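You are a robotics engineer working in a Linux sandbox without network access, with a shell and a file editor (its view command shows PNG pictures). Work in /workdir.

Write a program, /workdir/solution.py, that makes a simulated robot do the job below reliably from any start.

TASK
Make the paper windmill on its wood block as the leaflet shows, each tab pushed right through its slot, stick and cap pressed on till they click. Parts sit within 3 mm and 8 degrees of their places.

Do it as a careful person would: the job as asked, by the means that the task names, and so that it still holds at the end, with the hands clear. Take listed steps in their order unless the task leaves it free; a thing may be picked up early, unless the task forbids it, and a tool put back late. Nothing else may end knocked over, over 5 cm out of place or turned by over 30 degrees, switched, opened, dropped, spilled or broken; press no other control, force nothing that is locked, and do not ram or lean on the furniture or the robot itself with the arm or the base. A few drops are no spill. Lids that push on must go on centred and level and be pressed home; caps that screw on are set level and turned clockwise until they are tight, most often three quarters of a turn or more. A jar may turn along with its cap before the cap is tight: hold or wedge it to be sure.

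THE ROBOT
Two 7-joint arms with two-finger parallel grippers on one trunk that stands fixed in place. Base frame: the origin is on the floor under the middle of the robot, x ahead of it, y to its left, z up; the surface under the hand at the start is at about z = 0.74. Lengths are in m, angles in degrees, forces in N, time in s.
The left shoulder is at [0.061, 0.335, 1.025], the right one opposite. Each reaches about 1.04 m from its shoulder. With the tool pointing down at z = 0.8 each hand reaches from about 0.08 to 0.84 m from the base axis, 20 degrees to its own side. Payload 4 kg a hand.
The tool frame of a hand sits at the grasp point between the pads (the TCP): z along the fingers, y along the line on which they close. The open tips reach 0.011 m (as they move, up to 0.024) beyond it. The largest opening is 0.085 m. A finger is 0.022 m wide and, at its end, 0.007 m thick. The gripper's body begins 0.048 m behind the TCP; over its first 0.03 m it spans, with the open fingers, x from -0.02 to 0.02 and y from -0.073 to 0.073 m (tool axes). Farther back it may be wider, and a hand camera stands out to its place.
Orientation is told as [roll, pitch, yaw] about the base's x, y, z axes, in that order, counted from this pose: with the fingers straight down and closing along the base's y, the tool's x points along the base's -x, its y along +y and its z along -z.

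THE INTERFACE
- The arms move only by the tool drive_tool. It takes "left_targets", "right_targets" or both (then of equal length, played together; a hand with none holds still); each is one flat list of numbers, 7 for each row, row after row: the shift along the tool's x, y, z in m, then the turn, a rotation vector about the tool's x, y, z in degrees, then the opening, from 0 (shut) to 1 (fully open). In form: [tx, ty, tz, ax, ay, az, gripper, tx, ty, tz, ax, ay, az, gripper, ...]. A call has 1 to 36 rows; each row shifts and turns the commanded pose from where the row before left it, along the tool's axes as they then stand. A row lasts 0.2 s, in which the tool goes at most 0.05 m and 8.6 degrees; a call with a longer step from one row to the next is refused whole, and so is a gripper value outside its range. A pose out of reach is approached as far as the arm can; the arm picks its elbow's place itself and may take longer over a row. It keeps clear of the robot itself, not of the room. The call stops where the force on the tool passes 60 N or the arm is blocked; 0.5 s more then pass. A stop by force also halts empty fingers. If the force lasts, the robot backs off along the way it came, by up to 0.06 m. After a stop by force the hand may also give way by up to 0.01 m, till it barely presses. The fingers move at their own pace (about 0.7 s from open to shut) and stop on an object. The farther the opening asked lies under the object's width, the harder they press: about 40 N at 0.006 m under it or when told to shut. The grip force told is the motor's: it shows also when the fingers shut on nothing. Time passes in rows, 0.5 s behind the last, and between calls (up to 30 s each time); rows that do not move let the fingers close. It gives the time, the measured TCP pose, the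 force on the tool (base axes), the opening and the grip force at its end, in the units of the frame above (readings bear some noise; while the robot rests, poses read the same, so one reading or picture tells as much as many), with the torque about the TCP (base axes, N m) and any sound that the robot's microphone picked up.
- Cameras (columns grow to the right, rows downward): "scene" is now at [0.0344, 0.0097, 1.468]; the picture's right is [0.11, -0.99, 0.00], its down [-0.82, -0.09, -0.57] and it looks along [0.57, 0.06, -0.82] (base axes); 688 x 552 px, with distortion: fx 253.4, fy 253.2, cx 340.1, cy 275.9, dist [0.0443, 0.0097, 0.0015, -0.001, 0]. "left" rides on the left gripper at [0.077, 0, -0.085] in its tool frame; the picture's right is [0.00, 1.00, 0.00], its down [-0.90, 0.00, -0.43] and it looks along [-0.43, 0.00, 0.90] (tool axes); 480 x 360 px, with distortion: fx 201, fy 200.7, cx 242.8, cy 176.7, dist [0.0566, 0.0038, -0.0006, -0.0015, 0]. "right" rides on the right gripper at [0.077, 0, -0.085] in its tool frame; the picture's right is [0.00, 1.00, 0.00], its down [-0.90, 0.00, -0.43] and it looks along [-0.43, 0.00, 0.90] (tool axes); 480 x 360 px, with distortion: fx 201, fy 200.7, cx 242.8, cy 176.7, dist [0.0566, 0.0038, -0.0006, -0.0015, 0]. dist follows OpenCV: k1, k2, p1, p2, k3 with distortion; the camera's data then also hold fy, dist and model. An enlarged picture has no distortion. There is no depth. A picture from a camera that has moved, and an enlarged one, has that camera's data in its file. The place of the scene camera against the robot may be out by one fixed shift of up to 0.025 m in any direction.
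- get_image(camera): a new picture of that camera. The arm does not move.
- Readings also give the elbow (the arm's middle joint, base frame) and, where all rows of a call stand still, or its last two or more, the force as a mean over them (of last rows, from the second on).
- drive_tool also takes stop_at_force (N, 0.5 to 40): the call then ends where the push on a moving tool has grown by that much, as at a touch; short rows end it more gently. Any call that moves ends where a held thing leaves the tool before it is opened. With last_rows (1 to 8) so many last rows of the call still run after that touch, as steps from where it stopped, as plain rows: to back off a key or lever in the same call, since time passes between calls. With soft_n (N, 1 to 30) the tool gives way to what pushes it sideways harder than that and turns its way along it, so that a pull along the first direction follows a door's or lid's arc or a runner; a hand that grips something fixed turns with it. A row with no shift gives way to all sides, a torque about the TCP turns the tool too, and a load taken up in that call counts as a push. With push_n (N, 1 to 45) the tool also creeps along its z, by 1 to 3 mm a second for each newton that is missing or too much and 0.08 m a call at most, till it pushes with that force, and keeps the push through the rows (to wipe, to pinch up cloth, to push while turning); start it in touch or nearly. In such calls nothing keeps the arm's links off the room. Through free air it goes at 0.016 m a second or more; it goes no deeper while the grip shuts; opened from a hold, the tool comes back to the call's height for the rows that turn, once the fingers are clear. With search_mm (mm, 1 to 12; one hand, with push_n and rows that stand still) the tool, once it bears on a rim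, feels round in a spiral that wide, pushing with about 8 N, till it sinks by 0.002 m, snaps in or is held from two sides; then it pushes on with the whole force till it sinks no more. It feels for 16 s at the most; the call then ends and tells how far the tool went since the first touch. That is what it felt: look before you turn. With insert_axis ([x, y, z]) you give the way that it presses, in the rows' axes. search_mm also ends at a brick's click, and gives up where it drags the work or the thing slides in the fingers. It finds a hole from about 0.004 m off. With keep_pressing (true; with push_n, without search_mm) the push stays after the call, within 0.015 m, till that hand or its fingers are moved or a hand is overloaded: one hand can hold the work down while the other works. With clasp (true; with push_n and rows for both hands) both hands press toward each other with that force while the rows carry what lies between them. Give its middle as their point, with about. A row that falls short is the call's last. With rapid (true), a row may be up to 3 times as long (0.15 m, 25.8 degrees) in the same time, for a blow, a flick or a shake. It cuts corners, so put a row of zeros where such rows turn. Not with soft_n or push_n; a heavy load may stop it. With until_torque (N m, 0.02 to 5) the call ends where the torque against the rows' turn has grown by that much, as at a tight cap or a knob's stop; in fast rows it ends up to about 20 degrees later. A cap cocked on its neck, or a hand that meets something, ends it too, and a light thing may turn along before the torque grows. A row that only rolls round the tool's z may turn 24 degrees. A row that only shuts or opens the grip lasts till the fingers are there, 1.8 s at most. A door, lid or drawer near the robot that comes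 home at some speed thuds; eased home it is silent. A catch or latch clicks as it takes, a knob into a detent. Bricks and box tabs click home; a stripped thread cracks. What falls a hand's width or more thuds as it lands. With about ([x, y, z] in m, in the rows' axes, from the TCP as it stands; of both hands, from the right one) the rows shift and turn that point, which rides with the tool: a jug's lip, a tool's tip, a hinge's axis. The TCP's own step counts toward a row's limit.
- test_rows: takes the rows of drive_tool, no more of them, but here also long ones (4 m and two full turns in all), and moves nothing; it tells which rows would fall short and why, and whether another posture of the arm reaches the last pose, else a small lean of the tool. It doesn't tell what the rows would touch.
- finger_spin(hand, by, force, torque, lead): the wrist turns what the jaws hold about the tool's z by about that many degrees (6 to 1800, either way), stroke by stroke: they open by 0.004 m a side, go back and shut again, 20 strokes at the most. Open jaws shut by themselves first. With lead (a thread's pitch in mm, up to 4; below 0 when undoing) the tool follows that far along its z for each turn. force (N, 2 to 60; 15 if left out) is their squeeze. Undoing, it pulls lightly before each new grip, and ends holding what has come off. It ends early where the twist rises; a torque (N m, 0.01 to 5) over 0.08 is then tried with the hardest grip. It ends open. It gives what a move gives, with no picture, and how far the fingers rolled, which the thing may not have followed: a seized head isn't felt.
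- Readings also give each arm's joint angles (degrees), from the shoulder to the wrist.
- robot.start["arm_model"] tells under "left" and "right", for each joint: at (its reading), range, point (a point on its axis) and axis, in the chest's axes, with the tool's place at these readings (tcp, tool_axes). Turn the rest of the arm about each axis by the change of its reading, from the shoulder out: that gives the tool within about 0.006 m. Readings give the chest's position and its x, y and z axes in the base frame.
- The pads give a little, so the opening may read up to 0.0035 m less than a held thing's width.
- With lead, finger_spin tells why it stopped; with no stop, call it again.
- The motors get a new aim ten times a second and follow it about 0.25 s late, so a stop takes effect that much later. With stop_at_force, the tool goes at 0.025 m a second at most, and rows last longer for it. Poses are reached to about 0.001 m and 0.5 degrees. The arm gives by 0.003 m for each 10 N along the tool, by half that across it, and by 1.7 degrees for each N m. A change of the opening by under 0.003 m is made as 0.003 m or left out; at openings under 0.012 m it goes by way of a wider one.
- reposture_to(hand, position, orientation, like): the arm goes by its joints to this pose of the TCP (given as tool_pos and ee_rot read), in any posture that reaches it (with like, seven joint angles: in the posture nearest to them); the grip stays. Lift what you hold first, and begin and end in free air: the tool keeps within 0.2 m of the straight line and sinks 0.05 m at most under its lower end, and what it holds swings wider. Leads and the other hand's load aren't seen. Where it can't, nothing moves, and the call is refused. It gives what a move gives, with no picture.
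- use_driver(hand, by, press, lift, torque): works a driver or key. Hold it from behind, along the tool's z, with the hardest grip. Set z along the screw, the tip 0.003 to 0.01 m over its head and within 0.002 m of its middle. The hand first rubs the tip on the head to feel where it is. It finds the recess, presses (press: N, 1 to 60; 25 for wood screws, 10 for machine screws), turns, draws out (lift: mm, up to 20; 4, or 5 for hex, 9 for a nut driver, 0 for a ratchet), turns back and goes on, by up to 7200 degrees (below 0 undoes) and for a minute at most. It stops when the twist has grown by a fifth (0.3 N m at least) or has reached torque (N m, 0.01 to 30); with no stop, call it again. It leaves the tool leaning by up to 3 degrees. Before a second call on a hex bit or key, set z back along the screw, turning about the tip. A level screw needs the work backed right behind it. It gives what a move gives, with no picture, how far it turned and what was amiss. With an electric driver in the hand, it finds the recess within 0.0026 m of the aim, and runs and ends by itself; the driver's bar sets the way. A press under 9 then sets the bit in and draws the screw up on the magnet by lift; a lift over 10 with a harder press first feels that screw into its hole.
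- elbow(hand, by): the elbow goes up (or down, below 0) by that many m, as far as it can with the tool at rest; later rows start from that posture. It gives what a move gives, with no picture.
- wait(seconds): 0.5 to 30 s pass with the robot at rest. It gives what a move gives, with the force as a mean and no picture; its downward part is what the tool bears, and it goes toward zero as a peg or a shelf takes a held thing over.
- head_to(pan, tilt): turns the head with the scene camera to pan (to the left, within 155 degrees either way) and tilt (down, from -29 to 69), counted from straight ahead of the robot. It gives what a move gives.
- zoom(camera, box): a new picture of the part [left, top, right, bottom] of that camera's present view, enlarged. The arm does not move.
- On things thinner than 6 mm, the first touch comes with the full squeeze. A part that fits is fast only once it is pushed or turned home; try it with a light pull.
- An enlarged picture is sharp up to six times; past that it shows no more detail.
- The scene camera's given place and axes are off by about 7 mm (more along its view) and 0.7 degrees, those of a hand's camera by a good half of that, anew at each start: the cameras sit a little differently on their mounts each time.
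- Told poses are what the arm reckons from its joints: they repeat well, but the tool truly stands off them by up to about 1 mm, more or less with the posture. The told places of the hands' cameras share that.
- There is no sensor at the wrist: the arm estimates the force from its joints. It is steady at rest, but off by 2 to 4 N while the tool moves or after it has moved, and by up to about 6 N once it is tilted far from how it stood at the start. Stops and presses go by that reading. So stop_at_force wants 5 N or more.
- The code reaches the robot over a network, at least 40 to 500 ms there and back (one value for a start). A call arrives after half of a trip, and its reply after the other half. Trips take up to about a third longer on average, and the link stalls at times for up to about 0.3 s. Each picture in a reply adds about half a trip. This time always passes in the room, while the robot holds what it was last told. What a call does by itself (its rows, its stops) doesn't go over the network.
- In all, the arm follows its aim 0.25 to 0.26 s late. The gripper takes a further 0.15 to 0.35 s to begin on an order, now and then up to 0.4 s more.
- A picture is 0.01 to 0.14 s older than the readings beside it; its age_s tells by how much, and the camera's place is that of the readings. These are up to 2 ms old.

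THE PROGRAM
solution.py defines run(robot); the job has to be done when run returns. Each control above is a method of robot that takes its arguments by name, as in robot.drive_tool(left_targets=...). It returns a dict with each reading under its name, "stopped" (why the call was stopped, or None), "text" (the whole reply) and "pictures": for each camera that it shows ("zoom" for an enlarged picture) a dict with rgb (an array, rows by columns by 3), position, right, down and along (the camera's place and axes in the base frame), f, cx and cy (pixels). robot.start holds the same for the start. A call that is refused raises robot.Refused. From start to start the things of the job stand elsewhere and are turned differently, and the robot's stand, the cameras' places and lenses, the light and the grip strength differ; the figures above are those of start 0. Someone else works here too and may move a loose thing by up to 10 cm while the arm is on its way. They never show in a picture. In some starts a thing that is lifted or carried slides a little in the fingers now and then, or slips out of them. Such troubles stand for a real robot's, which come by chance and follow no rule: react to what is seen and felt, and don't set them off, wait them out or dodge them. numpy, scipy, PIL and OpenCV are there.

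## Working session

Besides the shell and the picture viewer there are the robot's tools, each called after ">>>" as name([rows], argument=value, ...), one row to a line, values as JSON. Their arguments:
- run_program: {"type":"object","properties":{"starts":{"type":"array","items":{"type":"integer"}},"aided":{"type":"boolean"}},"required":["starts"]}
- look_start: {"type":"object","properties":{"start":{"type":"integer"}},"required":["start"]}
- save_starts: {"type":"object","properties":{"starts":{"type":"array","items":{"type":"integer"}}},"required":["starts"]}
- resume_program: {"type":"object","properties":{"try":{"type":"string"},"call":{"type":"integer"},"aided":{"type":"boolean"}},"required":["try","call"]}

Start 0 reads:
t: 0.0
left_tool_pos: [0.3933, 0.4883, 1.1292]
left_ee_rot: [0.0, 0.0, 0.0]
left_wrist_force: [0.0, 0.0, 0.0]
left_torque: [0.0, 0.0, 0.0]
left_grip_width: 0.0853
left_finger_force: 0.1
left_joint angles: [7.1, 7.9, 39.0, 84.2, -4.9, 89.7, -148.4]
left_elbow: [0.1221, 0.329, 1.441]
right_tool_pos: [0.3743, -0.0371, 1.109]
right_ee_rot: [0.1, 0.0, 0.0]
right_wrist_force: [0.0, 0.0, 0.0]
right_torque: [0.0, 0.0, 0.0]
right_grip_width: 0.0853
right_finger_force: 0.1
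right_joint angles: [42.5, 15.9, -0.3, 76.1, 0.0, 87.9, 137.1]
right_elbow: [0.1489, -0.256, 1.43]
chest position: [0.0001, 0.0001, 1.0249]
chest axes: [[1.0, 0.0004, 0.0], [-0.0004, 1.0, 0.0], [0.0, 0.0, 1.0]]
head pan, tilt: [6.1, 55.1]
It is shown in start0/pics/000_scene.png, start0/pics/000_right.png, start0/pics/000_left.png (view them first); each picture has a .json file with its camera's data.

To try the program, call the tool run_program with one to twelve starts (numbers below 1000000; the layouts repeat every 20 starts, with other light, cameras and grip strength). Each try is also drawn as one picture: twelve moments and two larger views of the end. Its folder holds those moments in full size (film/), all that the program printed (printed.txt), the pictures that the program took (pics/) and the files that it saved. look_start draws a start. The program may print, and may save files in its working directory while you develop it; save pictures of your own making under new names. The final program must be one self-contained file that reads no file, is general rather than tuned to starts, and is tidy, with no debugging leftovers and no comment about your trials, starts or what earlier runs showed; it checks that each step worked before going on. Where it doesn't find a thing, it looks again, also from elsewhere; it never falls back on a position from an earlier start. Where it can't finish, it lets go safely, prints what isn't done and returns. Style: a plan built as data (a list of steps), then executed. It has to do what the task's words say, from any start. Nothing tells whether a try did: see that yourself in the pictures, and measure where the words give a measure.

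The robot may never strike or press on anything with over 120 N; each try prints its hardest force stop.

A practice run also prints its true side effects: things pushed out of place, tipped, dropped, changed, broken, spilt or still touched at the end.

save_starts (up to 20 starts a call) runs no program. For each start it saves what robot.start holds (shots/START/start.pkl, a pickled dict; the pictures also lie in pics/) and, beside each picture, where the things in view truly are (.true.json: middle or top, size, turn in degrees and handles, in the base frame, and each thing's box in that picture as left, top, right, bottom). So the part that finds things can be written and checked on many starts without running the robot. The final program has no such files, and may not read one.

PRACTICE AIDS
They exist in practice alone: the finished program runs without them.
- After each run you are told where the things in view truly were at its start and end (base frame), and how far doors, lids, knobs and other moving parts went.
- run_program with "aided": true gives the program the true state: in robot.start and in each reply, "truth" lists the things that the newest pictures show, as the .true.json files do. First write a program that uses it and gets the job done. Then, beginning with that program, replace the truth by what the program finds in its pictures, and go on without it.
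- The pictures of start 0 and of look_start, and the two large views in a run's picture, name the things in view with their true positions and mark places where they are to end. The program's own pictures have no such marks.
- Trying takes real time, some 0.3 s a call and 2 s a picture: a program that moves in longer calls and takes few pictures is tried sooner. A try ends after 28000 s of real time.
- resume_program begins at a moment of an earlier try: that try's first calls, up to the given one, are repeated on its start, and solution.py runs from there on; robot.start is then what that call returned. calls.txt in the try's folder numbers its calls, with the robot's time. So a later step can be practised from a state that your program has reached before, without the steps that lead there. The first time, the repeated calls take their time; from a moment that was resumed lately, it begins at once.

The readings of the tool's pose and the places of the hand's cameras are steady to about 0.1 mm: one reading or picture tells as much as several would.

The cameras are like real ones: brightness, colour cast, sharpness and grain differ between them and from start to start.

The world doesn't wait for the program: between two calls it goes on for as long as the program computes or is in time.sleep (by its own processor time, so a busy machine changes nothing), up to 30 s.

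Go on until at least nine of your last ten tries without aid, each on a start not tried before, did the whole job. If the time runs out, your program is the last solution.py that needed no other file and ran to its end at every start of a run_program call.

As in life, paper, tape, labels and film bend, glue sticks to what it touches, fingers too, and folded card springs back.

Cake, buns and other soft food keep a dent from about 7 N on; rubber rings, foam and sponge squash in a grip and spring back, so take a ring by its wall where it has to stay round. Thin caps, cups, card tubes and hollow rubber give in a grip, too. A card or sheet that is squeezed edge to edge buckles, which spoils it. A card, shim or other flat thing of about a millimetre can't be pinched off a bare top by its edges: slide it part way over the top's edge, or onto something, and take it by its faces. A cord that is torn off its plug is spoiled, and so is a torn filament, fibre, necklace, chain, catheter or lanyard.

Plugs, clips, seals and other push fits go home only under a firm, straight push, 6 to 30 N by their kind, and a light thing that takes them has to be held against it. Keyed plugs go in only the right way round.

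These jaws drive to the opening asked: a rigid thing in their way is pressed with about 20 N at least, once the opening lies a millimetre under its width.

```bash
cd /workdir; ls -laR . | head -50; for f in start0/pics/*.json; do echo $f; cat $f; echo; done; nproc; free -g; python3 -V
```

```text
.:
total 16
drwxr-xr-x  4 agent agent 4096 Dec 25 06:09 .
drwxr-xr-x 22 root  root  4096 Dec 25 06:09 ..
drwxr-xr-x  2 agent agent 4096 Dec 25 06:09 pics
drwxr-xr-x  3 agent agent 4096 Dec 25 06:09 start0

./pics:
total 8
drwxr-xr-x 2 agent agent 4096 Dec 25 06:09 .
drwxr-xr-x 4 agent agent 4096 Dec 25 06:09 ..

./start0:
total 12
drwxr-xr-x 3 agent agent 4096 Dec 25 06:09 .
drwxr-xr-x 4 agent agent 4096 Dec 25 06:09 ..
drwxr-xr-x 2 agent agent 4096 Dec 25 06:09 pics

./start0/pics:
total 1036
drwxr-xr-x 2 agent agent   4096 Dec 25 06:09 .
drwxr-xr-x 3 agent agent   4096 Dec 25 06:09 ..
-rw-r--r-- 1 agent agent    276 Jan  1  1970 000_left.json
-rw-r--r-- 1 agent agent 238264 Jan  1  1970 000_left.png
-rw-r--r-- 1 agent agent    275 Jan  1  1970 000_right.json
-rw-r--r-- 1 agent agent 240040 Jan  1  1970 000_right.png
-rw-r--r-- 1 agent agent    273 Jan  1  1970 000_scene.json
-rw-r--r-- 1 agent agent 556727 Jan  1  1970 000_scene.png
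start0/pics/000_left.json
{"position": [0.3167, 0.4897, 1.2139], "right": [-0.0004, 1.0, -0.0005], "down": [0.9032, 0.0007, 0.4293], "along": [0.4293, -0.0002, -0.9032], "f": 201.0, "cx": 242.8, "cy": 176.7, "fy": 200.7, "dist": [0.0566, 0.0038, -0.0006, -0.0015, 0], "model": "radial", "age_s": 0.121}
start0/pics/000_right.json
{"position": [0.2981, -0.0359, 1.1942], "right": [0.0011, 1.0, 0.0009], "down": [0.9031, -0.0014, 0.4295], "along": [0.4295, 0.0003, -0.9031], "f": 201.0, "cx": 242.8, "cy": 176.7, "fy": 200.7, "dist": [0.0566, 0.0038, -0.0006, -0.0015, 0], "model": "radial", "age_s": 0.125}
start0/pics/000_scene.json
{"position": [0.0344, 0.0097, 1.468], "right": [0.1067, -0.9943, 0.0], "down": [-0.8158, -0.0875, -0.5717], "along": [0.5685, 0.061, -0.8204], "f": 253.4, "cx": 340.1, "cy": 275.9, "fy": 253.2, "dist": [0.0443, 0.0097, 0.0015, -0.001, 0], "model": "radial", "age_s": 0.101}
2
               total        used        free      shared  buff/cache   available
Mem:               3           0           3           0           0           3
Swap:              0           0           0
Python 3.13.15
```

View /workdir/start0/pics/000_scene.png

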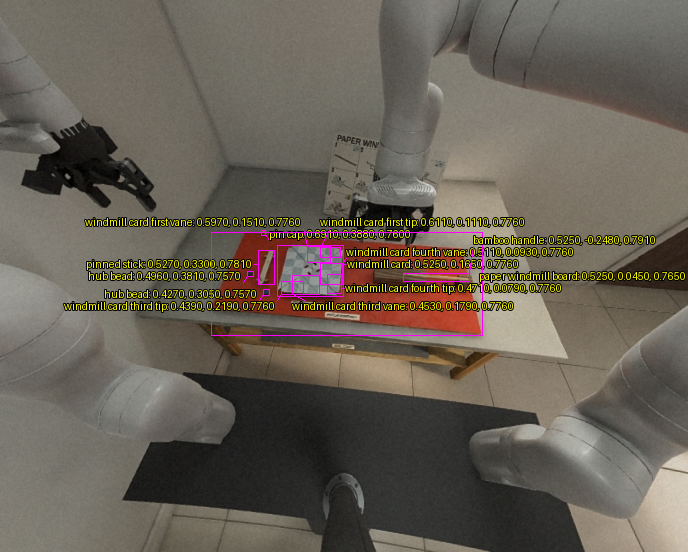

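View /workdir/start0/pics/000_right.png

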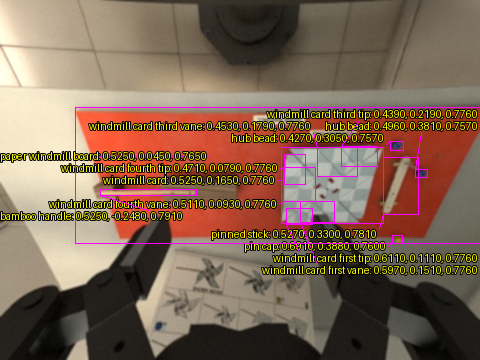

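View /workdir/start0/pics/000_left.png

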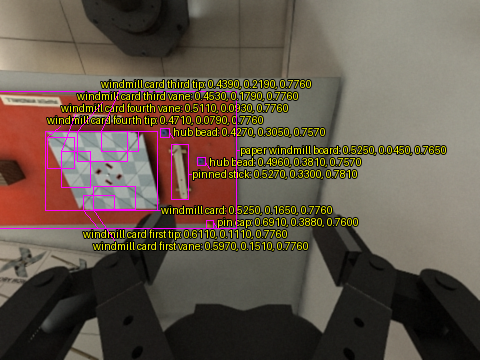

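>>> save_starts(starts=[0,1,2,3,4,5,6,7,8,9,10,11,12,13,14,15,16,17,18,19])

```text
shots/0: start.pkl, pics/000_scene.true.json, pics/000_right.true.json, pics/000_left.true.json
shots/1: start.pkl, pics/000_scene.true.json, pics/000_right.true.json, pics/000_left.true.json
shots/2: start.pkl, pics/000_scene.true.json, pics/000_right.true.json, pics/000_left.true.json
shots/3: start.pkl, pics/000_scene.true.json, pics/000_right.true.json, pics/000_left.true.json
shots/4: start.pkl, pics/000_scene.true.json, pics/000_right.true.json, pics/000_left.true.json
shots/5: start.pkl, pics/000_scene.true.json, pics/000_right.true.json, pics/000_left.true.json
shots/6: start.pkl, pics/000_scene.true.json, pics/000_right.true.json, pics/000_left.true.json
shots/7: start.pkl, pics/000_scene.true.json, pics/000_right.true.json, pics/000_left.true.json
shots/8: start.pkl, pics/000_scene.true.json, pics/000_right.true.json, pics/000_left.true.json
shots/9: start.pkl, pics/000_scene.true.json, pics/000_right.true.json, pics/000_left.true.json
shots/10: start.pkl, pics/000_scene.true.json, pics/000_right.true.json, pics/000_left.true.json
shots/11: start.pkl, pics/000_scene.true.json, pics/000_right.true.json, pics/000_left.true.json
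shots/12: start.pkl, pics/000_scene.true.json, pics/000_right.true.json, pics/000_left.true.json
shots/13: start.pkl, pics/000_scene.true.json, pics/000_right.true.json, pics/000_left.true.json
shots/14: start.pkl, pics/000_scene.true.json, pics/000_right.true.json, pics/000_left.true.json
shots/15: start.pkl, pics/000_scene.true.json, pics/000_right.true.json, pics/000_left.true.json
shots/16: start.pkl, pics/000_scene.true.json, pics/000_right.true.json, pics/000_left.true.json
shots/17: start.pkl, pics/000_scene.true.json, pics/000_right.true.json, pics/000_left.true.json
shots/18: start.pkl, pics/000_scene.true.json, pics/000_right.true.json, pics/000_left.true.json
shots/19: start.pkl, pics/000_scene.true.json, pics/000_right.true.json, pics/000_left.true.json
```

>>> look_start(start=1)

```text
t: 0.0
left_tool_pos: [0.474, 0.4111, 1.0558]
left_ee_rot: [0.0, 0.0, 0.0]
left_wrist_force: [0.0, 0.0, 0.0]
left_torque: [0.0, 0.0, 0.0]
left_grip_width: 0.0851
left_finger_force: 0.1
left_joint angles: [34.6, 25.2, 69.7, 87.7, -23.7, 83.6, -144.1]
left_elbow: [0.2169, 0.2332, 1.403]
right_tool_pos: [0.3759, -0.0081, 1.0508]
right_ee_rot: [0.0, 0.0, 0.0]
right_wrist_force: [0.0, 0.0, 0.0]
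right_torque: [0.0, 0.0, 0.0]
right_grip_width: 0.0851
right_finger_force: 0.0
right_joint angles: [44.3, 19.8, -1.6, 81.2, 0.5, 79.0, 134.2]
right_elbow: [0.166, -0.234, 1.4207]
chest position: [0.0, -0.0001, 1.0248]
chest axes: [[1.0, 0.0, 0.0], [0.0, 1.0, 0.0], [0.0, 0.0, 1.0]]
head pan, tilt: [1.4, 58.2]
pictures: runs/002_start1/pics/000_scene.png, runs/002_start1/pics/000_right.png, runs/002_start1/pics/000_left.png
```

```bash
cd /workdir; python3 - <<'E'
import pickle, json
s=pickle.load(open('shots/0/start.pkl','rb'))
for k,v in s.items():
    if k=='pictures':
        for c,p in v.items(): print(c,{a:(b.shape if a=='rgb' else b) for a,b in p.items()})
    else: print(k,repr(v))
print(open('shots/0/pics/000_scene.true.json').read())
E
ls shots/0/pics
```

```text
stopped None
text 't: 0.0\nleft_tool_pos: [0.3933, 0.4883, 1.1292]\nleft_ee_rot: [0.0, 0.0, 0.0]\nleft_wrist_force: [0.0, 0.0, 0.0]\nleft_torque: [0.0, 0.0, 0.0]\nleft_grip_width: 0.0853\nleft_finger_force: 0.1\nleft_joint angles: [7.1, 7.9, 39.0, 84.2, -4.9, 89.7, -148.4]\nleft_elbow: [0.1221, 0.329, 1.441]\nright_tool_pos: [0.3743, -0.0371, 1.109]\nright_ee_rot: [0.1, 0.0, 0.0]\nright_wrist_force: [0.0, 0.0, 0.0]\nright_torque: [0.0, 0.0, 0.0]\nright_grip_width: 0.0853\nright_finger_force: 0.1\nright_joint angles: [42.5, 15.9, -0.3, 76.1, 0.0, 87.9, 137.1]\nright_elbow: [0.1489, -0.256, 1.43]\nchest position: [0.0001, 0.0001, 1.0249]\nchest axes: [[1.0, 0.0004, 0.0], [-0.0004, 1.0, 0.0], [0.0, 0.0, 1.0]]\nhead pan, tilt: [6.1, 55.1]'
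t 0.0
left_tool_pos [0.3933, 0.4883, 1.1292]
left_ee_rot [0.0, 0.0, 0.0]
left_wrist_force [0.0, 0.0, 0.0]
left_torque [0.0, 0.0, 0.0]
left_grip_width 0.0853
left_finger_force 0.1
left_joint angles [7.1, 7.9, 39.0, 84.2, -4.9, 89.7, -148.4]
left_elbow [0.1221, 0.329, 1.441]
right_tool_pos [0.3743, -0.0371, 1.109]
right_ee_rot [0.1, 0.0, 0.0]
right_wrist_force [0.0, 0.0, 0.0]
right_torque [0.0, 0.0, 0.0]
right_grip_width 0.0853
right_finger_force 0.1
right_joint angles [42.5, 15.9, -0.3, 76.1, 0.0, 87.9, 137.1]
right_elbow [0.1489, -0.256, 1.43]
chest position [0.0001, 0.0001, 1.0249]
chest axes [[1.0, 0.0004, 0.0], [-0.0004, 1.0, 0.0], [0.0, 0.0, 1.0]]
head pan, tilt [6.1, 55.1]
scene {'position': array([0.0344, 0.0097, 1.468 ]), 'right': array([ 0.1067, -0.9943,  0.    ]), 'down': array([-0.8158, -0.0875, -0.5717]), 'along': array([ 0.5685,  0.061 , -0.8204]), 'f': 253.4, 'cx': 340.1, 'cy': 275.9, 'fy': 253.2, 'dist': array([ 0.0443,  0.0097,  0.0015, -0.001 ,  0.    ]), 'model': 'radial', 'age_s': 0.101, 'rgb': (552, 688, 3)}
right {'position': array([ 0.2981, -0.0359,  1.1942]), 'right': array([1.1e-03, 1.0e+00, 9.0e-04]), 'down': array([ 0.9031, -0.0014,  0.4295]), 'along': array([ 4.295e-01,  3.000e-04, -9.031e-01]), 'f': 201.0, 'cx': 242.8, 'cy': 176.7, 'fy': 200.7, 'dist': array([ 0.0566,  0.0038, -0.0006, -0.0015,  0.    ]), 'model': 'radial', 'age_s': 0.125, 'rgb': (360, 480, 3)}
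left {'position': array([0.3167, 0.4897, 1.2139]), 'right': array([-4.e-04,  1.e+00, -5.e-04]), 'down': array([9.032e-01, 7.000e-04, 4.293e-01]), 'along': array([ 4.293e-01, -2.000e-04, -9.032e-01]), 'f': 201.0, 'cx': 242.8, 'cy': 176.7, 'fy': 200.7, 'dist': array([ 0.0566,  0.0038, -0.0006, -0.0015,  0.    ]), 'model': 'radial', 'age_s': 0.121, 'rgb': (360, 480, 3)}
arm_model {'left': {'at': [7.13, 7.9, 38.99, 84.17, -4.95, 89.67, -148.39], 'range': [[-175.0, 175.0], [-126.0, 126.0], [-175.0, 175.0], [2.0, 145.0], [-175.0, 175.0], [-117.0, 117.0], [-175.0, 175.0]], 'point': [[0.06, 0.33, -0.1284], [0.0607, 0.3353, 0.0], [0.0901, 0.3381, 0.2084], [0.1222, 0.3291, 0.4162], [0.303, 0.4329, 0.4145], [0.3933, 0.4883, 0.4139], [0.3934, 0.4882, 0.2464]], 'axis': [[0.0, 0.0, -1.0], [0.1241, 0.9923, 0.0], [0.1364, -0.017, 0.9905], [-0.5219, 0.8486, 0.0865], [0.8515, 0.5243, -0.0056], [-0.5243, 0.8515, 0.0002], [0.0, 0.0003, -1.0]], 'slides': [False, False, False, False, False, False, False], 'tcp': [0.3933, 0.4883, 0.1044], 'tool_axes': [[-1.0, -0.0001, 0.0], [-0.0001, 1.0, 0.0003], [0.0, 0.0003, -1.0]]}, 'right': {'at': [42.55, 15.88, -0.27, 76.13, 0.0, 87.94, 137.14], 'range': [[-175.0, 175.0], [-126.0, 126.0], [-175.0, 175.0], [2.0, 145.0], [-175.0, 175.0], [-117.0, 117.0], [-175.0, 175.0]], 'point': [[0.06, -0.33, -0.1284], [0.0636, -0.334, 0.0], [0.1103, -0.2997, 0.2024], [0.1484, -0.2561, 0.4047], [0.2969, -0.1099, 0.3974], [0.3745, -0.0379, 0.3937], [0.3743, -0.0375, 0.2263]], 'axis': [[0.0, 0.0, 1.0], [-0.6762, 0.7367, 0.0], [-0.2015, -0.185, -0.9619], [-0.6795, 0.7337, 0.0013], [-0.7332, -0.6791, 0.035], [-0.6795, 0.7337, 0.0012], [0.0002, -0.0015, 1.0]], 'slides': [False, False, False, False, False, False, False], 'tcp': [0.3743, -0.0373, 0.0842], 'tool_axes': [[-1.0,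 0.001, 0.0002], [0.001, 1.0, 0.0015], [-0.0002, 0.0015, -1.0]]}}
{"time_s": 0.0, "things": [{"name": "hub bead", "centre": [0.427, 0.305, 0.757], "size": [0.018, 0.018, 0.012], "yaw": -91.0, "tilt": 0, "foot_top_z": [0.751, 0.763], "box": [263, 289, 269, 295]}, {"name": "hub bead", "centre": [0.496, 0.381, 0.757], "size": [0.018, 0.018, 0.012], "yaw": -14.0, "tilt": 0, "foot_top_z": [0.751, 0.763], "box": [247, 271, 253, 276]}, {"name": "windmill card", "centre": [0.525, 0.165, 0.776], "size": [0.279, 0.279, 0.001], "yaw": -45.0, "tilt": 0, "foot_top_z": [0.775, 0.776], "box": [277, 245, 343, 296]}, {"name": "pinned stick", "centre": [0.527, 0.33, 0.781], "size": [0.149, 0.018, 0.037], "yaw": 0.0, "tilt": 0, "foot_top_z": [0.763, 0.8], "box": [258, 250, 274, 284]}, {"name": "pin cap", "centre": [0.691, 0.388, 0.76], "size": [0.016, 0.016, 0.018], "yaw": 146.0, "tilt": 0, "foot_top_z": [0.751, 0.769], "box": [261, 230, 265, 235]}, {"name": "windmill card fourth tip", "centre": [0.471, 0.079, 0.776], "handles": [[0.446, 0.071, 0.776]], "moves": "turns", "axis": [-0.71, 0.71, 0.0], "pivot": [0.491, 0.086, 0.776], "now": -0.0, "shut_open": [149.0, 0.0], "box": [327, 274, 341, 293]}, {"name": "windmill card fourth vane", "centre": [0.511, 0.093, 0.776], "moves": "turns", "axis": [-0.71, 0.71, 0.0], "pivot": [0.528, 0.1, 0.776], "now": -0.0, "shut_open": [80.0, 0.0], "box": [320, 263, 342, 284]}, {"name": "paper windmill board", "centre": [0.525, 0.045, 0.765], "size": [0.84, 0.34, 0.051], "yaw": -90.0, "tilt": 0, "foot_top_z": [0.74, 0.791], "box": [211, 232, 482, 335]}, {"name": "windmill card third vane", "centre": [0.453, 0.179, 0.776], "moves": "turns", "axis": [0.71, 0.71, 0.0], "pivot": [0.459, 0.162, 0.776], "now": -0.0, "shut_open": [80.0, 0.0], "box": [292, 275, 319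, 294]}, {"name": "bamboo handle", "centre": [0.525, -0.248, 0.791], "size": [0.21, 0.01, 0.012], "yaw": -90.0, "tilt": 0, "foot_top_z": [0.785, 0.796], "box": [403, 273, 469, 281]}, {"name": "windmill card third tip", "centre": [0.439, 0.219, 0.776], "handles": [[0.431, 0.244, 0.776]], "moves": "turns", "axis": [0.71, 0.71, 0.0], "pivot": [0.446, 0.199, 0.776], "now": -0.0, "shut_open": [149.0, 0.0], "box": [281, 281, 303, 294]}, {"name": "windmill card first tip", "centre": [0.611, 0.111, 0.776], "handles": [[0.619, 0.086, 0.776]], "moves": "turns", "axis": [-0.71, -0.71, 0.0], "pivot": [0.604, 0.131, 0.776], "now": -0.0, "shut_open": [149.0, 0.0], "box": [320, 247, 340, 257]}, {"name": "windmill card first vane", "centre": [0.597, 0.151, 0.776], "moves": "turns", "axis": [-0.71, -0.71, 0.0], "pivot": [0.59, 0.168, 0.776], "now": -0.0, "shut_open": [80.0, 0.0], "box": [307, 246, 330, 262]}]}
000_left.json
000_left.png
000_left.true.json
000_right.json
000_right.png
000_right.true.json
000_scene.json
000_scene.png
000_scene.true.json
```

View /workdir/runs/002_start1/pics/000_scene.png

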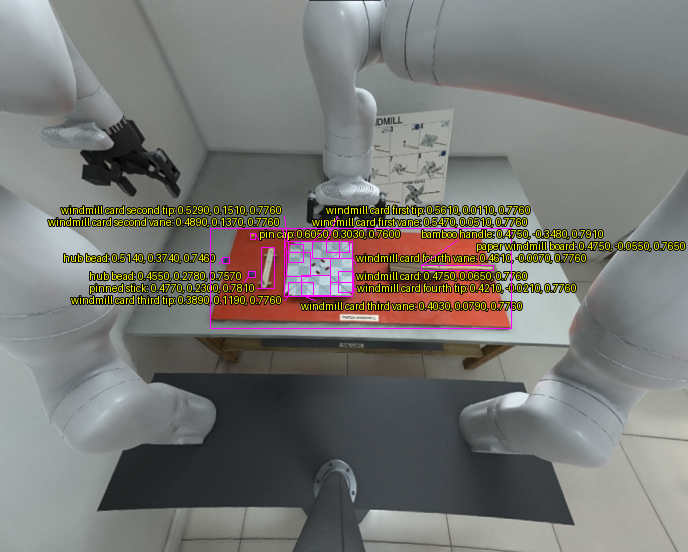

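```bash
cd /workdir; python3 - <<'E'
import pickle, json
for i in range(20):
    s=pickle.load(open(f'shots/{i}/start.pkl','rb'))
    th={}
    L=[]
    for c in ['scene','left','right']:
        for t in json.load(open(f'shots/{i}/pics/000_{c}.true.json'))['things']:
            key=(t['name'],tuple(t['centre']))
            th[key]=t
    print('---',i,s['left_tool_pos'],s['right_tool_pos'],s['head pan, tilt'], s['chest position'])
    for k,t in sorted(th.items()):
        if 'vane' in k[0] or ' tip' in k[0]: continue
        print('   ',k[0],t['centre'],t.get('size'),t.get('yaw'),t.get('tilt'),t.get('foot_top_z'))
E
python3 - <<'E'
from PIL import Image
for c,(w,h) in [('scene',(688,552))]:
    for k in range(2):
        im=Image.new('RGB',(4*400,3*300))
        for j in range(10):
            i=k*10+j
            a=Image.open(f'/workdir/shots/{i}/pics/000_{c}.png').crop((150,100,550,400))
            im.paste(a,((j%4)*400,(j//4)*300))
        im.save(f'/tmp/m_{c}{k}.png')
E
```

```text
--- 0 [0.3933, 0.4883, 1.1292] [0.3743, -0.0371, 1.109] [6.1, 55.1] [0.0001, 0.0001, 1.0249]
    bamboo handle [0.525, -0.248, 0.791] [0.21, 0.01, 0.012] -90.0 0 [0.785, 0.796]
    hub bead [0.427, 0.305, 0.757] [0.018, 0.018, 0.012] -91.0 0 [0.751, 0.763]
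    hub bead [0.496, 0.381, 0.757] [0.018, 0.018, 0.012] -14.0 0 [0.751, 0.763]
    paper windmill board [0.525, 0.045, 0.765] [0.84, 0.34, 0.051] -90.0 0 [0.74, 0.791]
    pin cap [0.691, 0.388, 0.76] [0.016, 0.016, 0.018] 146.0 0 [0.751, 0.769]
    pinned stick [0.527, 0.33, 0.781] [0.149, 0.018, 0.037] 0.0 0 [0.763, 0.8]
    windmill card [0.525, 0.165, 0.776] [0.279, 0.279, 0.001] -45.0 0 [0.775, 0.776]
--- 1 [0.474, 0.4111, 1.0558] [0.3759, -0.0081, 1.0508] [1.4, 58.2] [0.0, -0.0001, 1.0248]
    bamboo handle [0.475, -0.348, 0.791] [0.21, 0.01, 0.012] -90.0 0 [0.785, 0.796]
    hub bead [0.455, 0.278, 0.757] [0.018, 0.018, 0.012] -153.0 0 [0.751, 0.763]
    hub bead [0.514, 0.374, 0.746] [0.018, 0.018, 0.012] -136.0 0 [0.74, 0.752]
    paper windmill board [0.475, -0.055, 0.765] [0.84, 0.34, 0.051] -90.0 0 [0.74, 0.791]
    pin cap [0.605, 0.303, 0.76] [0.016, 0.016, 0.018] -122.0 0 [0.751, 0.769]
    pinned stick [0.477, 0.23, 0.781] [0.149, 0.018, 0.037] 0.0 0 [0.763, 0.8]
    windmill card [0.475, 0.065, 0.776] [0.279, 0.279, 0.001] -45.0 0 [0.775, 0.776]
--- 2 [0.4315, 0.3946, 1.0731] [0.3736, -0.0493, 1.0588] [5.1, 58.5] [-0.0001, -0.0001, 1.0247]
    bamboo handle [0.475, -0.298, 0.791] [0.21, 0.01, 0.012] -90.0 0 [0.785, 0.796]
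    hub bead [0.579, 0.26, 0.757] [0.018, 0.018, 0.012] 127.0 0 [0.751, 0.763]
    hub bead [0.635, 0.386, 0.757] [0.018, 0.018, 0.012] 134.0 0 [0.751, 0.763]
    paper windmill board [0.475, -0.005, 0.765] [0.84, 0.34, 0.051] -90.0 0 [0.74, 0.791]
    pin cap [0.56, 0.339, 0.76] [0.016, 0.016, 0.018] 87.0 0 [0.751, 0.769]
    pinned stick [0.477, 0.28, 0.781] [0.149, 0.018, 0.037] 0.0 0 [0.763, 0.8]
    windmill card [0.475, 0.115, 0.776] [0.279, 0.279, 0.001] -45.0 0 [0.775, 0.776]
--- 3 [0.4206, 0.3448, 1.1023] [0.4542, -0.0716, 1.0325] [-1.9, 55.6] [0.0003, -0.0, 1.0246]
    bamboo handle [0.525, -0.298, 0.791] [0.21, 0.01, 0.012] -90.0 0 [0.785, 0.796]
    hub bead [0.532, 0.241, 0.757] [0.018, 0.018, 0.012] -145.0 0 [0.751, 0.763]
    hub bead [0.641, 0.412, 0.757] [0.018, 0.018, 0.012] 18.0 0 [0.751, 0.763]
    paper windmill board [0.525, -0.005, 0.765] [0.84, 0.34, 0.051] -90.0 0 [0.74, 0.791]
    pin cap [0.644, 0.316, 0.76] [0.016, 0.016, 0.018] 110.0 0 [0.751, 0.769]
    pinned stick [0.527, 0.28, 0.781] [0.149, 0.018, 0.037] 0.0 0 [0.763, 0.8]
    windmill card [0.525, 0.115, 0.776] [0.279, 0.279, 0.001] -45.0 0 [0.775, 0.776]
--- 4 [0.4861, 0.4451, 1.0928] [0.376, -0.0026, 1.0345] [5.9, 60.8] [-0.0, -0.0, 1.0248]
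    bamboo handle [0.425, -0.298, 0.791] [0.21, 0.01, 0.012] -90.0 0 [0.785, 0.796]
    hub bead [0.402, 0.241, 0.757] [0.018, 0.018, 0.012] 129.0 0 [0.751, 0.763]
    hub bead [0.46, 0.38, 0.757] [0.018, 0.018, 0.012] -51.0 0 [0.751, 0.763]
    paper windmill board [0.425, -0.005, 0.765] [0.84, 0.34, 0.051] -90.0 0 [0.74, 0.791]
    paper windmill leaflet [0.748, -0.047, 0.873] [0.42, 0.193, 0.265] -88.0 0 [0.74, 1.005]
    pin cap [0.491, 0.447, 0.749] [0.016, 0.016, 0.018] -54.0 180 [0.74, 0.758]
    pinned stick [0.427, 0.28, 0.781] [0.149, 0.018, 0.037] 0.0 0 [0.763, 0.8]
    windmill card [0.425, 0.115, 0.776] [0.279, 0.279, 0.001] -45.0 0 [0.775, 0.776]
--- 5 [0.4848, 0.3987, 1.0954] [0.3753, -0.0274, 1.1252] [2.3, 53.1] [-0.0, -0.0001, 1.0247]
    hub bead [0.543, 0.384, 0.748] [0.018, 0.018, 0.012] -178.0 90 [0.737, 0.76]
    hub bead [0.64, 0.303, 0.757] [0.018, 0.018, 0.012] 37.0 0 [0.751, 0.763]
    paper windmill board [0.575, -0.055, 0.765] [0.84, 0.34, 0.051] -90.0 0 [0.74, 0.791]
    pin cap [0.71, 0.324, 0.76] [0.016, 0.016, 0.018] 125.0 0 [0.751, 0.769]
    pinned stick [0.577, 0.23, 0.781] [0.149, 0.018, 0.037] 0.0 0 [0.763, 0.8]
    windmill card [0.575, 0.065, 0.776] [0.279, 0.279, 0.001] -45.0 0 [0.775, 0.776]
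--- 6 [0.4951, 0.3733, 1.0857] [0.4476, -0.1071, 1.0385] [-6.5, 56.1] [0.0001, 0.0002, 1.0248]
    bamboo handle [0.525, -0.398, 0.791] [0.21, 0.01, 0.012] -90.0 0 [0.785, 0.796]
    hub bead [0.5, 0.129, 0.757] [0.018, 0.018, 0.012] -145.0 0 [0.751, 0.763]
    hub bead [0.546, 0.309, 0.757] [0.018, 0.018, 0.012] 146.0 0 [0.751, 0.763]
    paper windmill board [0.525, -0.105, 0.765] [0.84, 0.34, 0.051] -90.0 0 [0.74, 0.791]
    pin cap [0.624, 0.265, 0.76] [0.016, 0.016, 0.018] 149.0 0 [0.751, 0.769]
    pinned stick [0.527, 0.18, 0.781] [0.149, 0.018, 0.037] 0.0 0 [0.763, 0.8]
    windmill card [0.525, 0.015, 0.776] [0.279, 0.279, 0.001] -45.0 0 [0.775, 0.776]
--- 7 [0.4945, 0.3763, 1.0572] [0.3739, -0.0442, 1.0707] [-2.7, 61.6] [-0.0001, 0.0001, 1.0247]
    bamboo handle [0.425, -0.298, 0.791] [0.21, 0.01, 0.012] -90.0 0 [0.785, 0.796]
    hub bead [0.298, 0.191, 0.757] [0.018, 0.018, 0.012] -135.0 0 [0.751, 0.763]
    hub bead [0.555, 0.21, 0.757] [0.018, 0.018, 0.012] 135.0 0 [0.751, 0.763]
    paper windmill board [0.425, -0.005, 0.765] [0.84, 0.34, 0.051] -90.0 0 [0.74, 0.791]
    paper windmill leaflet [0.739, -0.017, 0.873] [0.42, 0.193, 0.265] -97.0 0 [0.74, 1.005]
    pin cap [0.521, 0.399, 0.76] [0.016, 0.016, 0.018] -20.0 0 [0.751, 0.769]
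    pinned stick [0.427, 0.28, 0.781] [0.149, 0.018, 0.037] 0.0 0 [0.763, 0.8]
    windmill card [0.425, 0.115, 0.776] [0.279, 0.279, 0.001] -45.0 0 [0.775, 0.776]
--- 8 [0.5016, 0.4551, 1.0883] [0.3766, -0.0033, 1.111] [1.0, 55.7] [0.0001, -0.0001, 1.0247]
    hub bead [0.408, 0.307, 0.757] [0.018, 0.018, 0.012] -61.0 0 [0.751, 0.763]
    hub bead [0.427, 0.401, 0.757] [0.018, 0.018, 0.012] -6.0 0 [0.751, 0.763]
    paper windmill board [0.525, -0.005, 0.765] [0.84, 0.34, 0.051] -90.0 0 [0.74, 0.791]
    pin cap [0.677, 0.389, 0.76] [0.016, 0.016, 0.018] -134.0 0 [0.751, 0.769]
    pinned stick [0.527, 0.28, 0.781] [0.149, 0.018, 0.037] 0.0 0 [0.763, 0.8]
    windmill card [0.525, 0.115, 0.776] [0.279, 0.279, 0.001] -45.0 0 [0.775, 0.776]
--- 9 [0.4054, 0.2163, 1.1265] [0.4514, -0.0884, 1.0646] [-10.6, 65.5] [-0.0, -0.0, 1.0247]
    bamboo handle [0.475, -0.398, 0.791] [0.21, 0.01, 0.012] -90.0 0 [0.785, 0.796]
    hub bead [0.388, 0.231, 0.757] [0.018, 0.018, 0.012] 89.0 0 [0.751, 0.763]
    hub bead [0.608, 0.297, 0.757] [0.018, 0.018, 0.012] -152.0 0 [0.751, 0.763]
    paper windmill board [0.475, -0.105, 0.765] [0.84, 0.34, 0.051] -90.0 0 [0.74, 0.791]
    pin cap [0.615, 0.222, 0.76] [0.016, 0.016, 0.018] 46.0 0 [0.751, 0.769]
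    pinned stick [0.477, 0.18, 0.781] [0.149, 0.018, 0.037] 0.0 0 [0.763, 0.8]
    windmill card [0.475, 0.015, 0.776] [0.279, 0.279, 0.001] -45.0 0 [0.775, 0.776]
--- 10 [0.4775, 0.4002, 1.0978] [0.3734, -0.0463, 1.1231] [-7.5, 61.4] [-0.0002, 0.0001, 1.0248]
    hub bead [0.468, 0.257, 0.757] [0.018, 0.018, 0.012] -121.0 0 [0.751, 0.763]
    hub bead [0.547, 0.285, 0.757] [0.018, 0.018, 0.012] -8.0 0 [0.751, 0.763]
    paper windmill board [0.425, -0.105, 0.765] [0.84, 0.34, 0.051] -90.0 0 [0.74, 0.791]
    pin cap [0.559, 0.233, 0.76] [0.016, 0.016, 0.018] 105.0 0 [0.751, 0.769]
    pinned stick [0.427, 0.18, 0.781] [0.149, 0.018, 0.037] 0.0 0 [0.763, 0.8]
    windmill card [0.425, 0.015, 0.776] [0.279, 0.279, 0.001] -45.0 0 [0.775, 0.776]
--- 11 [0.4732, 0.585, 1.0202] [0.3761, 0.007, 1.0479] [9.3, 52.0] [-0.0, -0.0, 1.0247]
    bamboo handle [0.575, -0.248, 0.791] [0.21, 0.01, 0.012] -90.0 0 [0.785, 0.796]
    hub bead [0.434, 0.366, 0.757] [0.018, 0.018, 0.012] -60.0 0 [0.751, 0.763]
    hub bead [0.544, 0.408, 0.757] [0.018, 0.018, 0.012] 30.0 0 [0.751, 0.763]
    paper windmill board [0.575, 0.045, 0.765] [0.84, 0.34, 0.051] -90.0 0 [0.74, 0.791]
    pin cap [0.669, 0.388, 0.76] [0.016, 0.016, 0.018] -56.0 0 [0.751, 0.769]
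    pinned stick [0.577, 0.33, 0.781] [0.149, 0.018, 0.037] 0.0 0 [0.763, 0.8]
    windmill card [0.575, 0.165, 0.776] [0.279, 0.279, 0.001] -45.0 0 [0.775, 0.776]
--- 12 [0.5125, 0.4253, 1.0694] [0.3746, -0.0358, 1.1066] [-5.6, 60.0] [-0.0, -0.0001, 1.0249]
    hub bead [0.308, 0.256, 0.757] [0.018, 0.018, 0.012] -107.0 0 [0.751, 0.763]
    hub bead [0.345, 0.234, 0.757] [0.018, 0.018, 0.012] 33.0 0 [0.751, 0.763]
    paper windmill board [0.425, -0.105, 0.765] [0.84, 0.34, 0.051] -90.0 0 [0.74, 0.791]
    pin cap [0.511, 0.307, 0.76] [0.016, 0.016, 0.018] -40.0 0 [0.751, 0.769]
    pinned stick [0.427, 0.18, 0.781] [0.149, 0.018, 0.037] 0.0 0 [0.763, 0.8]
    windmill card [0.425, 0.015, 0.776] [0.279, 0.279, 0.001] -45.0 0 [0.775, 0.776]
--- 13 [0.4934, 0.3861, 1.1052] [0.3762, -0.0009, 1.0817] [7.1, 53.7] [-0.0001, -0.0001, 1.0249]
    hub bead [0.454, 0.387, 0.757] [0.018, 0.018, 0.012] 140.0 0 [0.751, 0.763]
    hub bead [0.719, 0.405, 0.757] [0.018, 0.018, 0.012] -89.0 0 [0.751, 0.763]
    paper windmill board [0.575, -0.005, 0.765] [0.84, 0.34, 0.051] -90.0 0 [0.74, 0.791]
    pin cap [0.686, 0.336, 0.76] [0.016, 0.016, 0.018] -21.0 0 [0.751, 0.769]
    pinned stick [0.577, 0.28, 0.781] [0.149, 0.018, 0.037] 0.0 0 [0.763, 0.8]
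    windmill card [0.575, 0.115, 0.776] [0.279, 0.279, 0.001] -45.0 0 [0.775, 0.776]
--- 14 [0.4771, 0.3528, 1.0782] [0.3761, -0.0048, 1.0865] [-2.8, 61.2] [0.0, -0.0001, 1.0247]
    hub bead [0.383, 0.334, 0.757] [0.018, 0.018, 0.012] 121.0 0 [0.751, 0.763]
    hub bead [0.448, 0.195, 0.757] [0.018, 0.018, 0.012] 137.0 0 [0.751, 0.763]
    paper windmill board [0.425, -0.055, 0.765] [0.84, 0.34, 0.051] -90.0 0 [0.74, 0.791]
    pin cap [0.584, 0.35, 0.76] [0.016, 0.016, 0.018] -151.0 0 [0.751, 0.769]
    pinned stick [0.427, 0.23, 0.781] [0.149, 0.018, 0.037] 0.0 0 [0.763, 0.8]
    windmill card [0.425, 0.065, 0.776] [0.279, 0.279, 0.001] -45.0 0 [0.775, 0.776]
--- 15 [0.5282, 0.3177, 1.0427] [0.3735, -0.046, 1.0979] [-5.1, 68.8] [-0.0, -0.0001, 1.0248]
    hub bead [0.321, 0.152, 0.757] [0.018, 0.018, 0.012] -20.0 0 [0.751, 0.763]
    hub bead [0.504, 0.248, 0.757] [0.018, 0.018, 0.012] -136.0 0 [0.751, 0.763]
    paper windmill board [0.425, -0.105, 0.765] [0.84, 0.34, 0.051] -90.0 0 [0.74, 0.791]
    pin cap [0.527, 0.299, 0.76] [0.016, 0.016, 0.018] 151.0 0 [0.751, 0.769]
    pinned stick [0.427, 0.18, 0.781] [0.149, 0.018, 0.037] 0.0 0 [0.763, 0.8]
    windmill card [0.425, 0.015, 0.776] [0.279, 0.279, 0.001] -45.0 0 [0.775, 0.776]
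--- 16 [0.4081, 0.2128, 1.128] [0.4323, -0.1569, 1.0797] [-12.2, 55.4] [0.0, 0.0001, 1.025]
    bamboo handle [0.525, -0.448, 0.791] [0.21, 0.01, 0.012] -90.0 0 [0.785, 0.796]
    hub bead [0.39, 0.177, 0.757] [0.018, 0.018, 0.012] 87.0 0 [0.751, 0.763]
    hub bead [0.632, 0.124, 0.757] [0.018, 0.018, 0.012] -21.0 0 [0.751, 0.763]
    paper windmill board [0.525, -0.155, 0.765] [0.84, 0.34, 0.051] -90.0 0 [0.74, 0.791]
    pin cap [0.659, 0.19, 0.76] [0.016, 0.016, 0.018] 156.0 0 [0.751, 0.769]
    pinned stick [0.527, 0.13, 0.781] [0.149, 0.018, 0.037] 0.0 0 [0.763, 0.8]
    windmill card [0.525, -0.035, 0.776] [0.279, 0.279, 0.001] -45.0 0 [0.775, 0.776]
--- 17 [0.4996, 0.4378, 1.0211] [0.3764, 0.0005, 1.0729] [5.7, 55.5] [-0.0, 0.0, 1.0248]
    bamboo handle [0.525, -0.298, 0.791] [0.21, 0.01, 0.012] -90.0 0 [0.785, 0.796]
    hub bead [0.389, 0.257, 0.757] [0.018, 0.018, 0.012] -50.0 0 [0.751, 0.763]
    hub bead [0.444, 0.319, 0.757] [0.018, 0.018, 0.012] 93.0 0 [0.751, 0.763]
    paper windmill board [0.525, -0.005, 0.765] [0.84, 0.34, 0.051] -90.0 0 [0.74, 0.791]
    pin cap [0.632, 0.329, 0.76] [0.016, 0.016, 0.018] -116.0 0 [0.751, 0.769]
    pinned stick [0.527, 0.28, 0.781] [0.149, 0.018, 0.037] 0.0 0 [0.763, 0.8]
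    windmill card [0.525, 0.115, 0.776] [0.279, 0.279, 0.001] -45.0 0 [0.775, 0.776]
--- 18 [0.4725, 0.2691, 1.0231] [0.4478, -0.1054, 1.0892] [-4.1, 64.0] [-0.0, 0.0001, 1.0248]
    bamboo handle [0.475, -0.398, 0.791] [0.21, 0.01, 0.012] -90.0 0 [0.785, 0.796]
    hub bead [0.422, 0.221, 0.757] [0.018, 0.018, 0.012] -46.0 0 [0.751, 0.763]
    hub bead [0.485, 0.312, 0.757] [0.018, 0.018, 0.012] -107.0 0 [0.751, 0.763]
    paper windmill board [0.475, -0.105, 0.765] [0.84, 0.34, 0.051] -90.0 0 [0.74, 0.791]
    paper windmill leaflet [0.801, -0.123, 0.873] [0.42, 0.193, 0.265] -83.0 0 [0.74, 1.005]
    pin cap [0.595, 0.215, 0.76] [0.016, 0.016, 0.018] 158.0 0 [0.751, 0.769]
    pinned stick [0.477, 0.18, 0.781] [0.149, 0.018, 0.037] 0.0 0 [0.763, 0.8]
    windmill card [0.475, 0.015, 0.776] [0.279, 0.279, 0.001] -45.0 0 [0.775, 0.776]
--- 19 [0.4448, 0.3124, 1.0446] [0.452, -0.0832, 1.106] [-0.7, 59.7] [-0.0002, 0.0001, 1.0249]
    bamboo handle [0.475, -0.348, 0.791] [0.21, 0.01, 0.012] -90.0 0 [0.785, 0.796]
    hub bead [0.613, 0.354, 0.757] [0.018, 0.018, 0.012] -97.0 0 [0.751, 0.763]
    hub bead [0.614, 0.177, 0.757] [0.018, 0.018, 0.012] 45.0 0 [0.751, 0.763]
    paper windmill board [0.475, -0.055, 0.765] [0.84, 0.34, 0.051] -90.0 0 [0.74, 0.791]
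    pin cap [0.598, 0.292, 0.76] [0.016, 0.016, 0.018] 45.0 0 [0.751, 0.769]
    pinned stick [0.477, 0.23, 0.781] [0.149, 0.018, 0.037] 0.0 0 [0.763, 0.8]
    windmill card [0.475, 0.065, 0.776] [0.279, 0.279, 0.001] -45.0 0 [0.775, 0.776]
```

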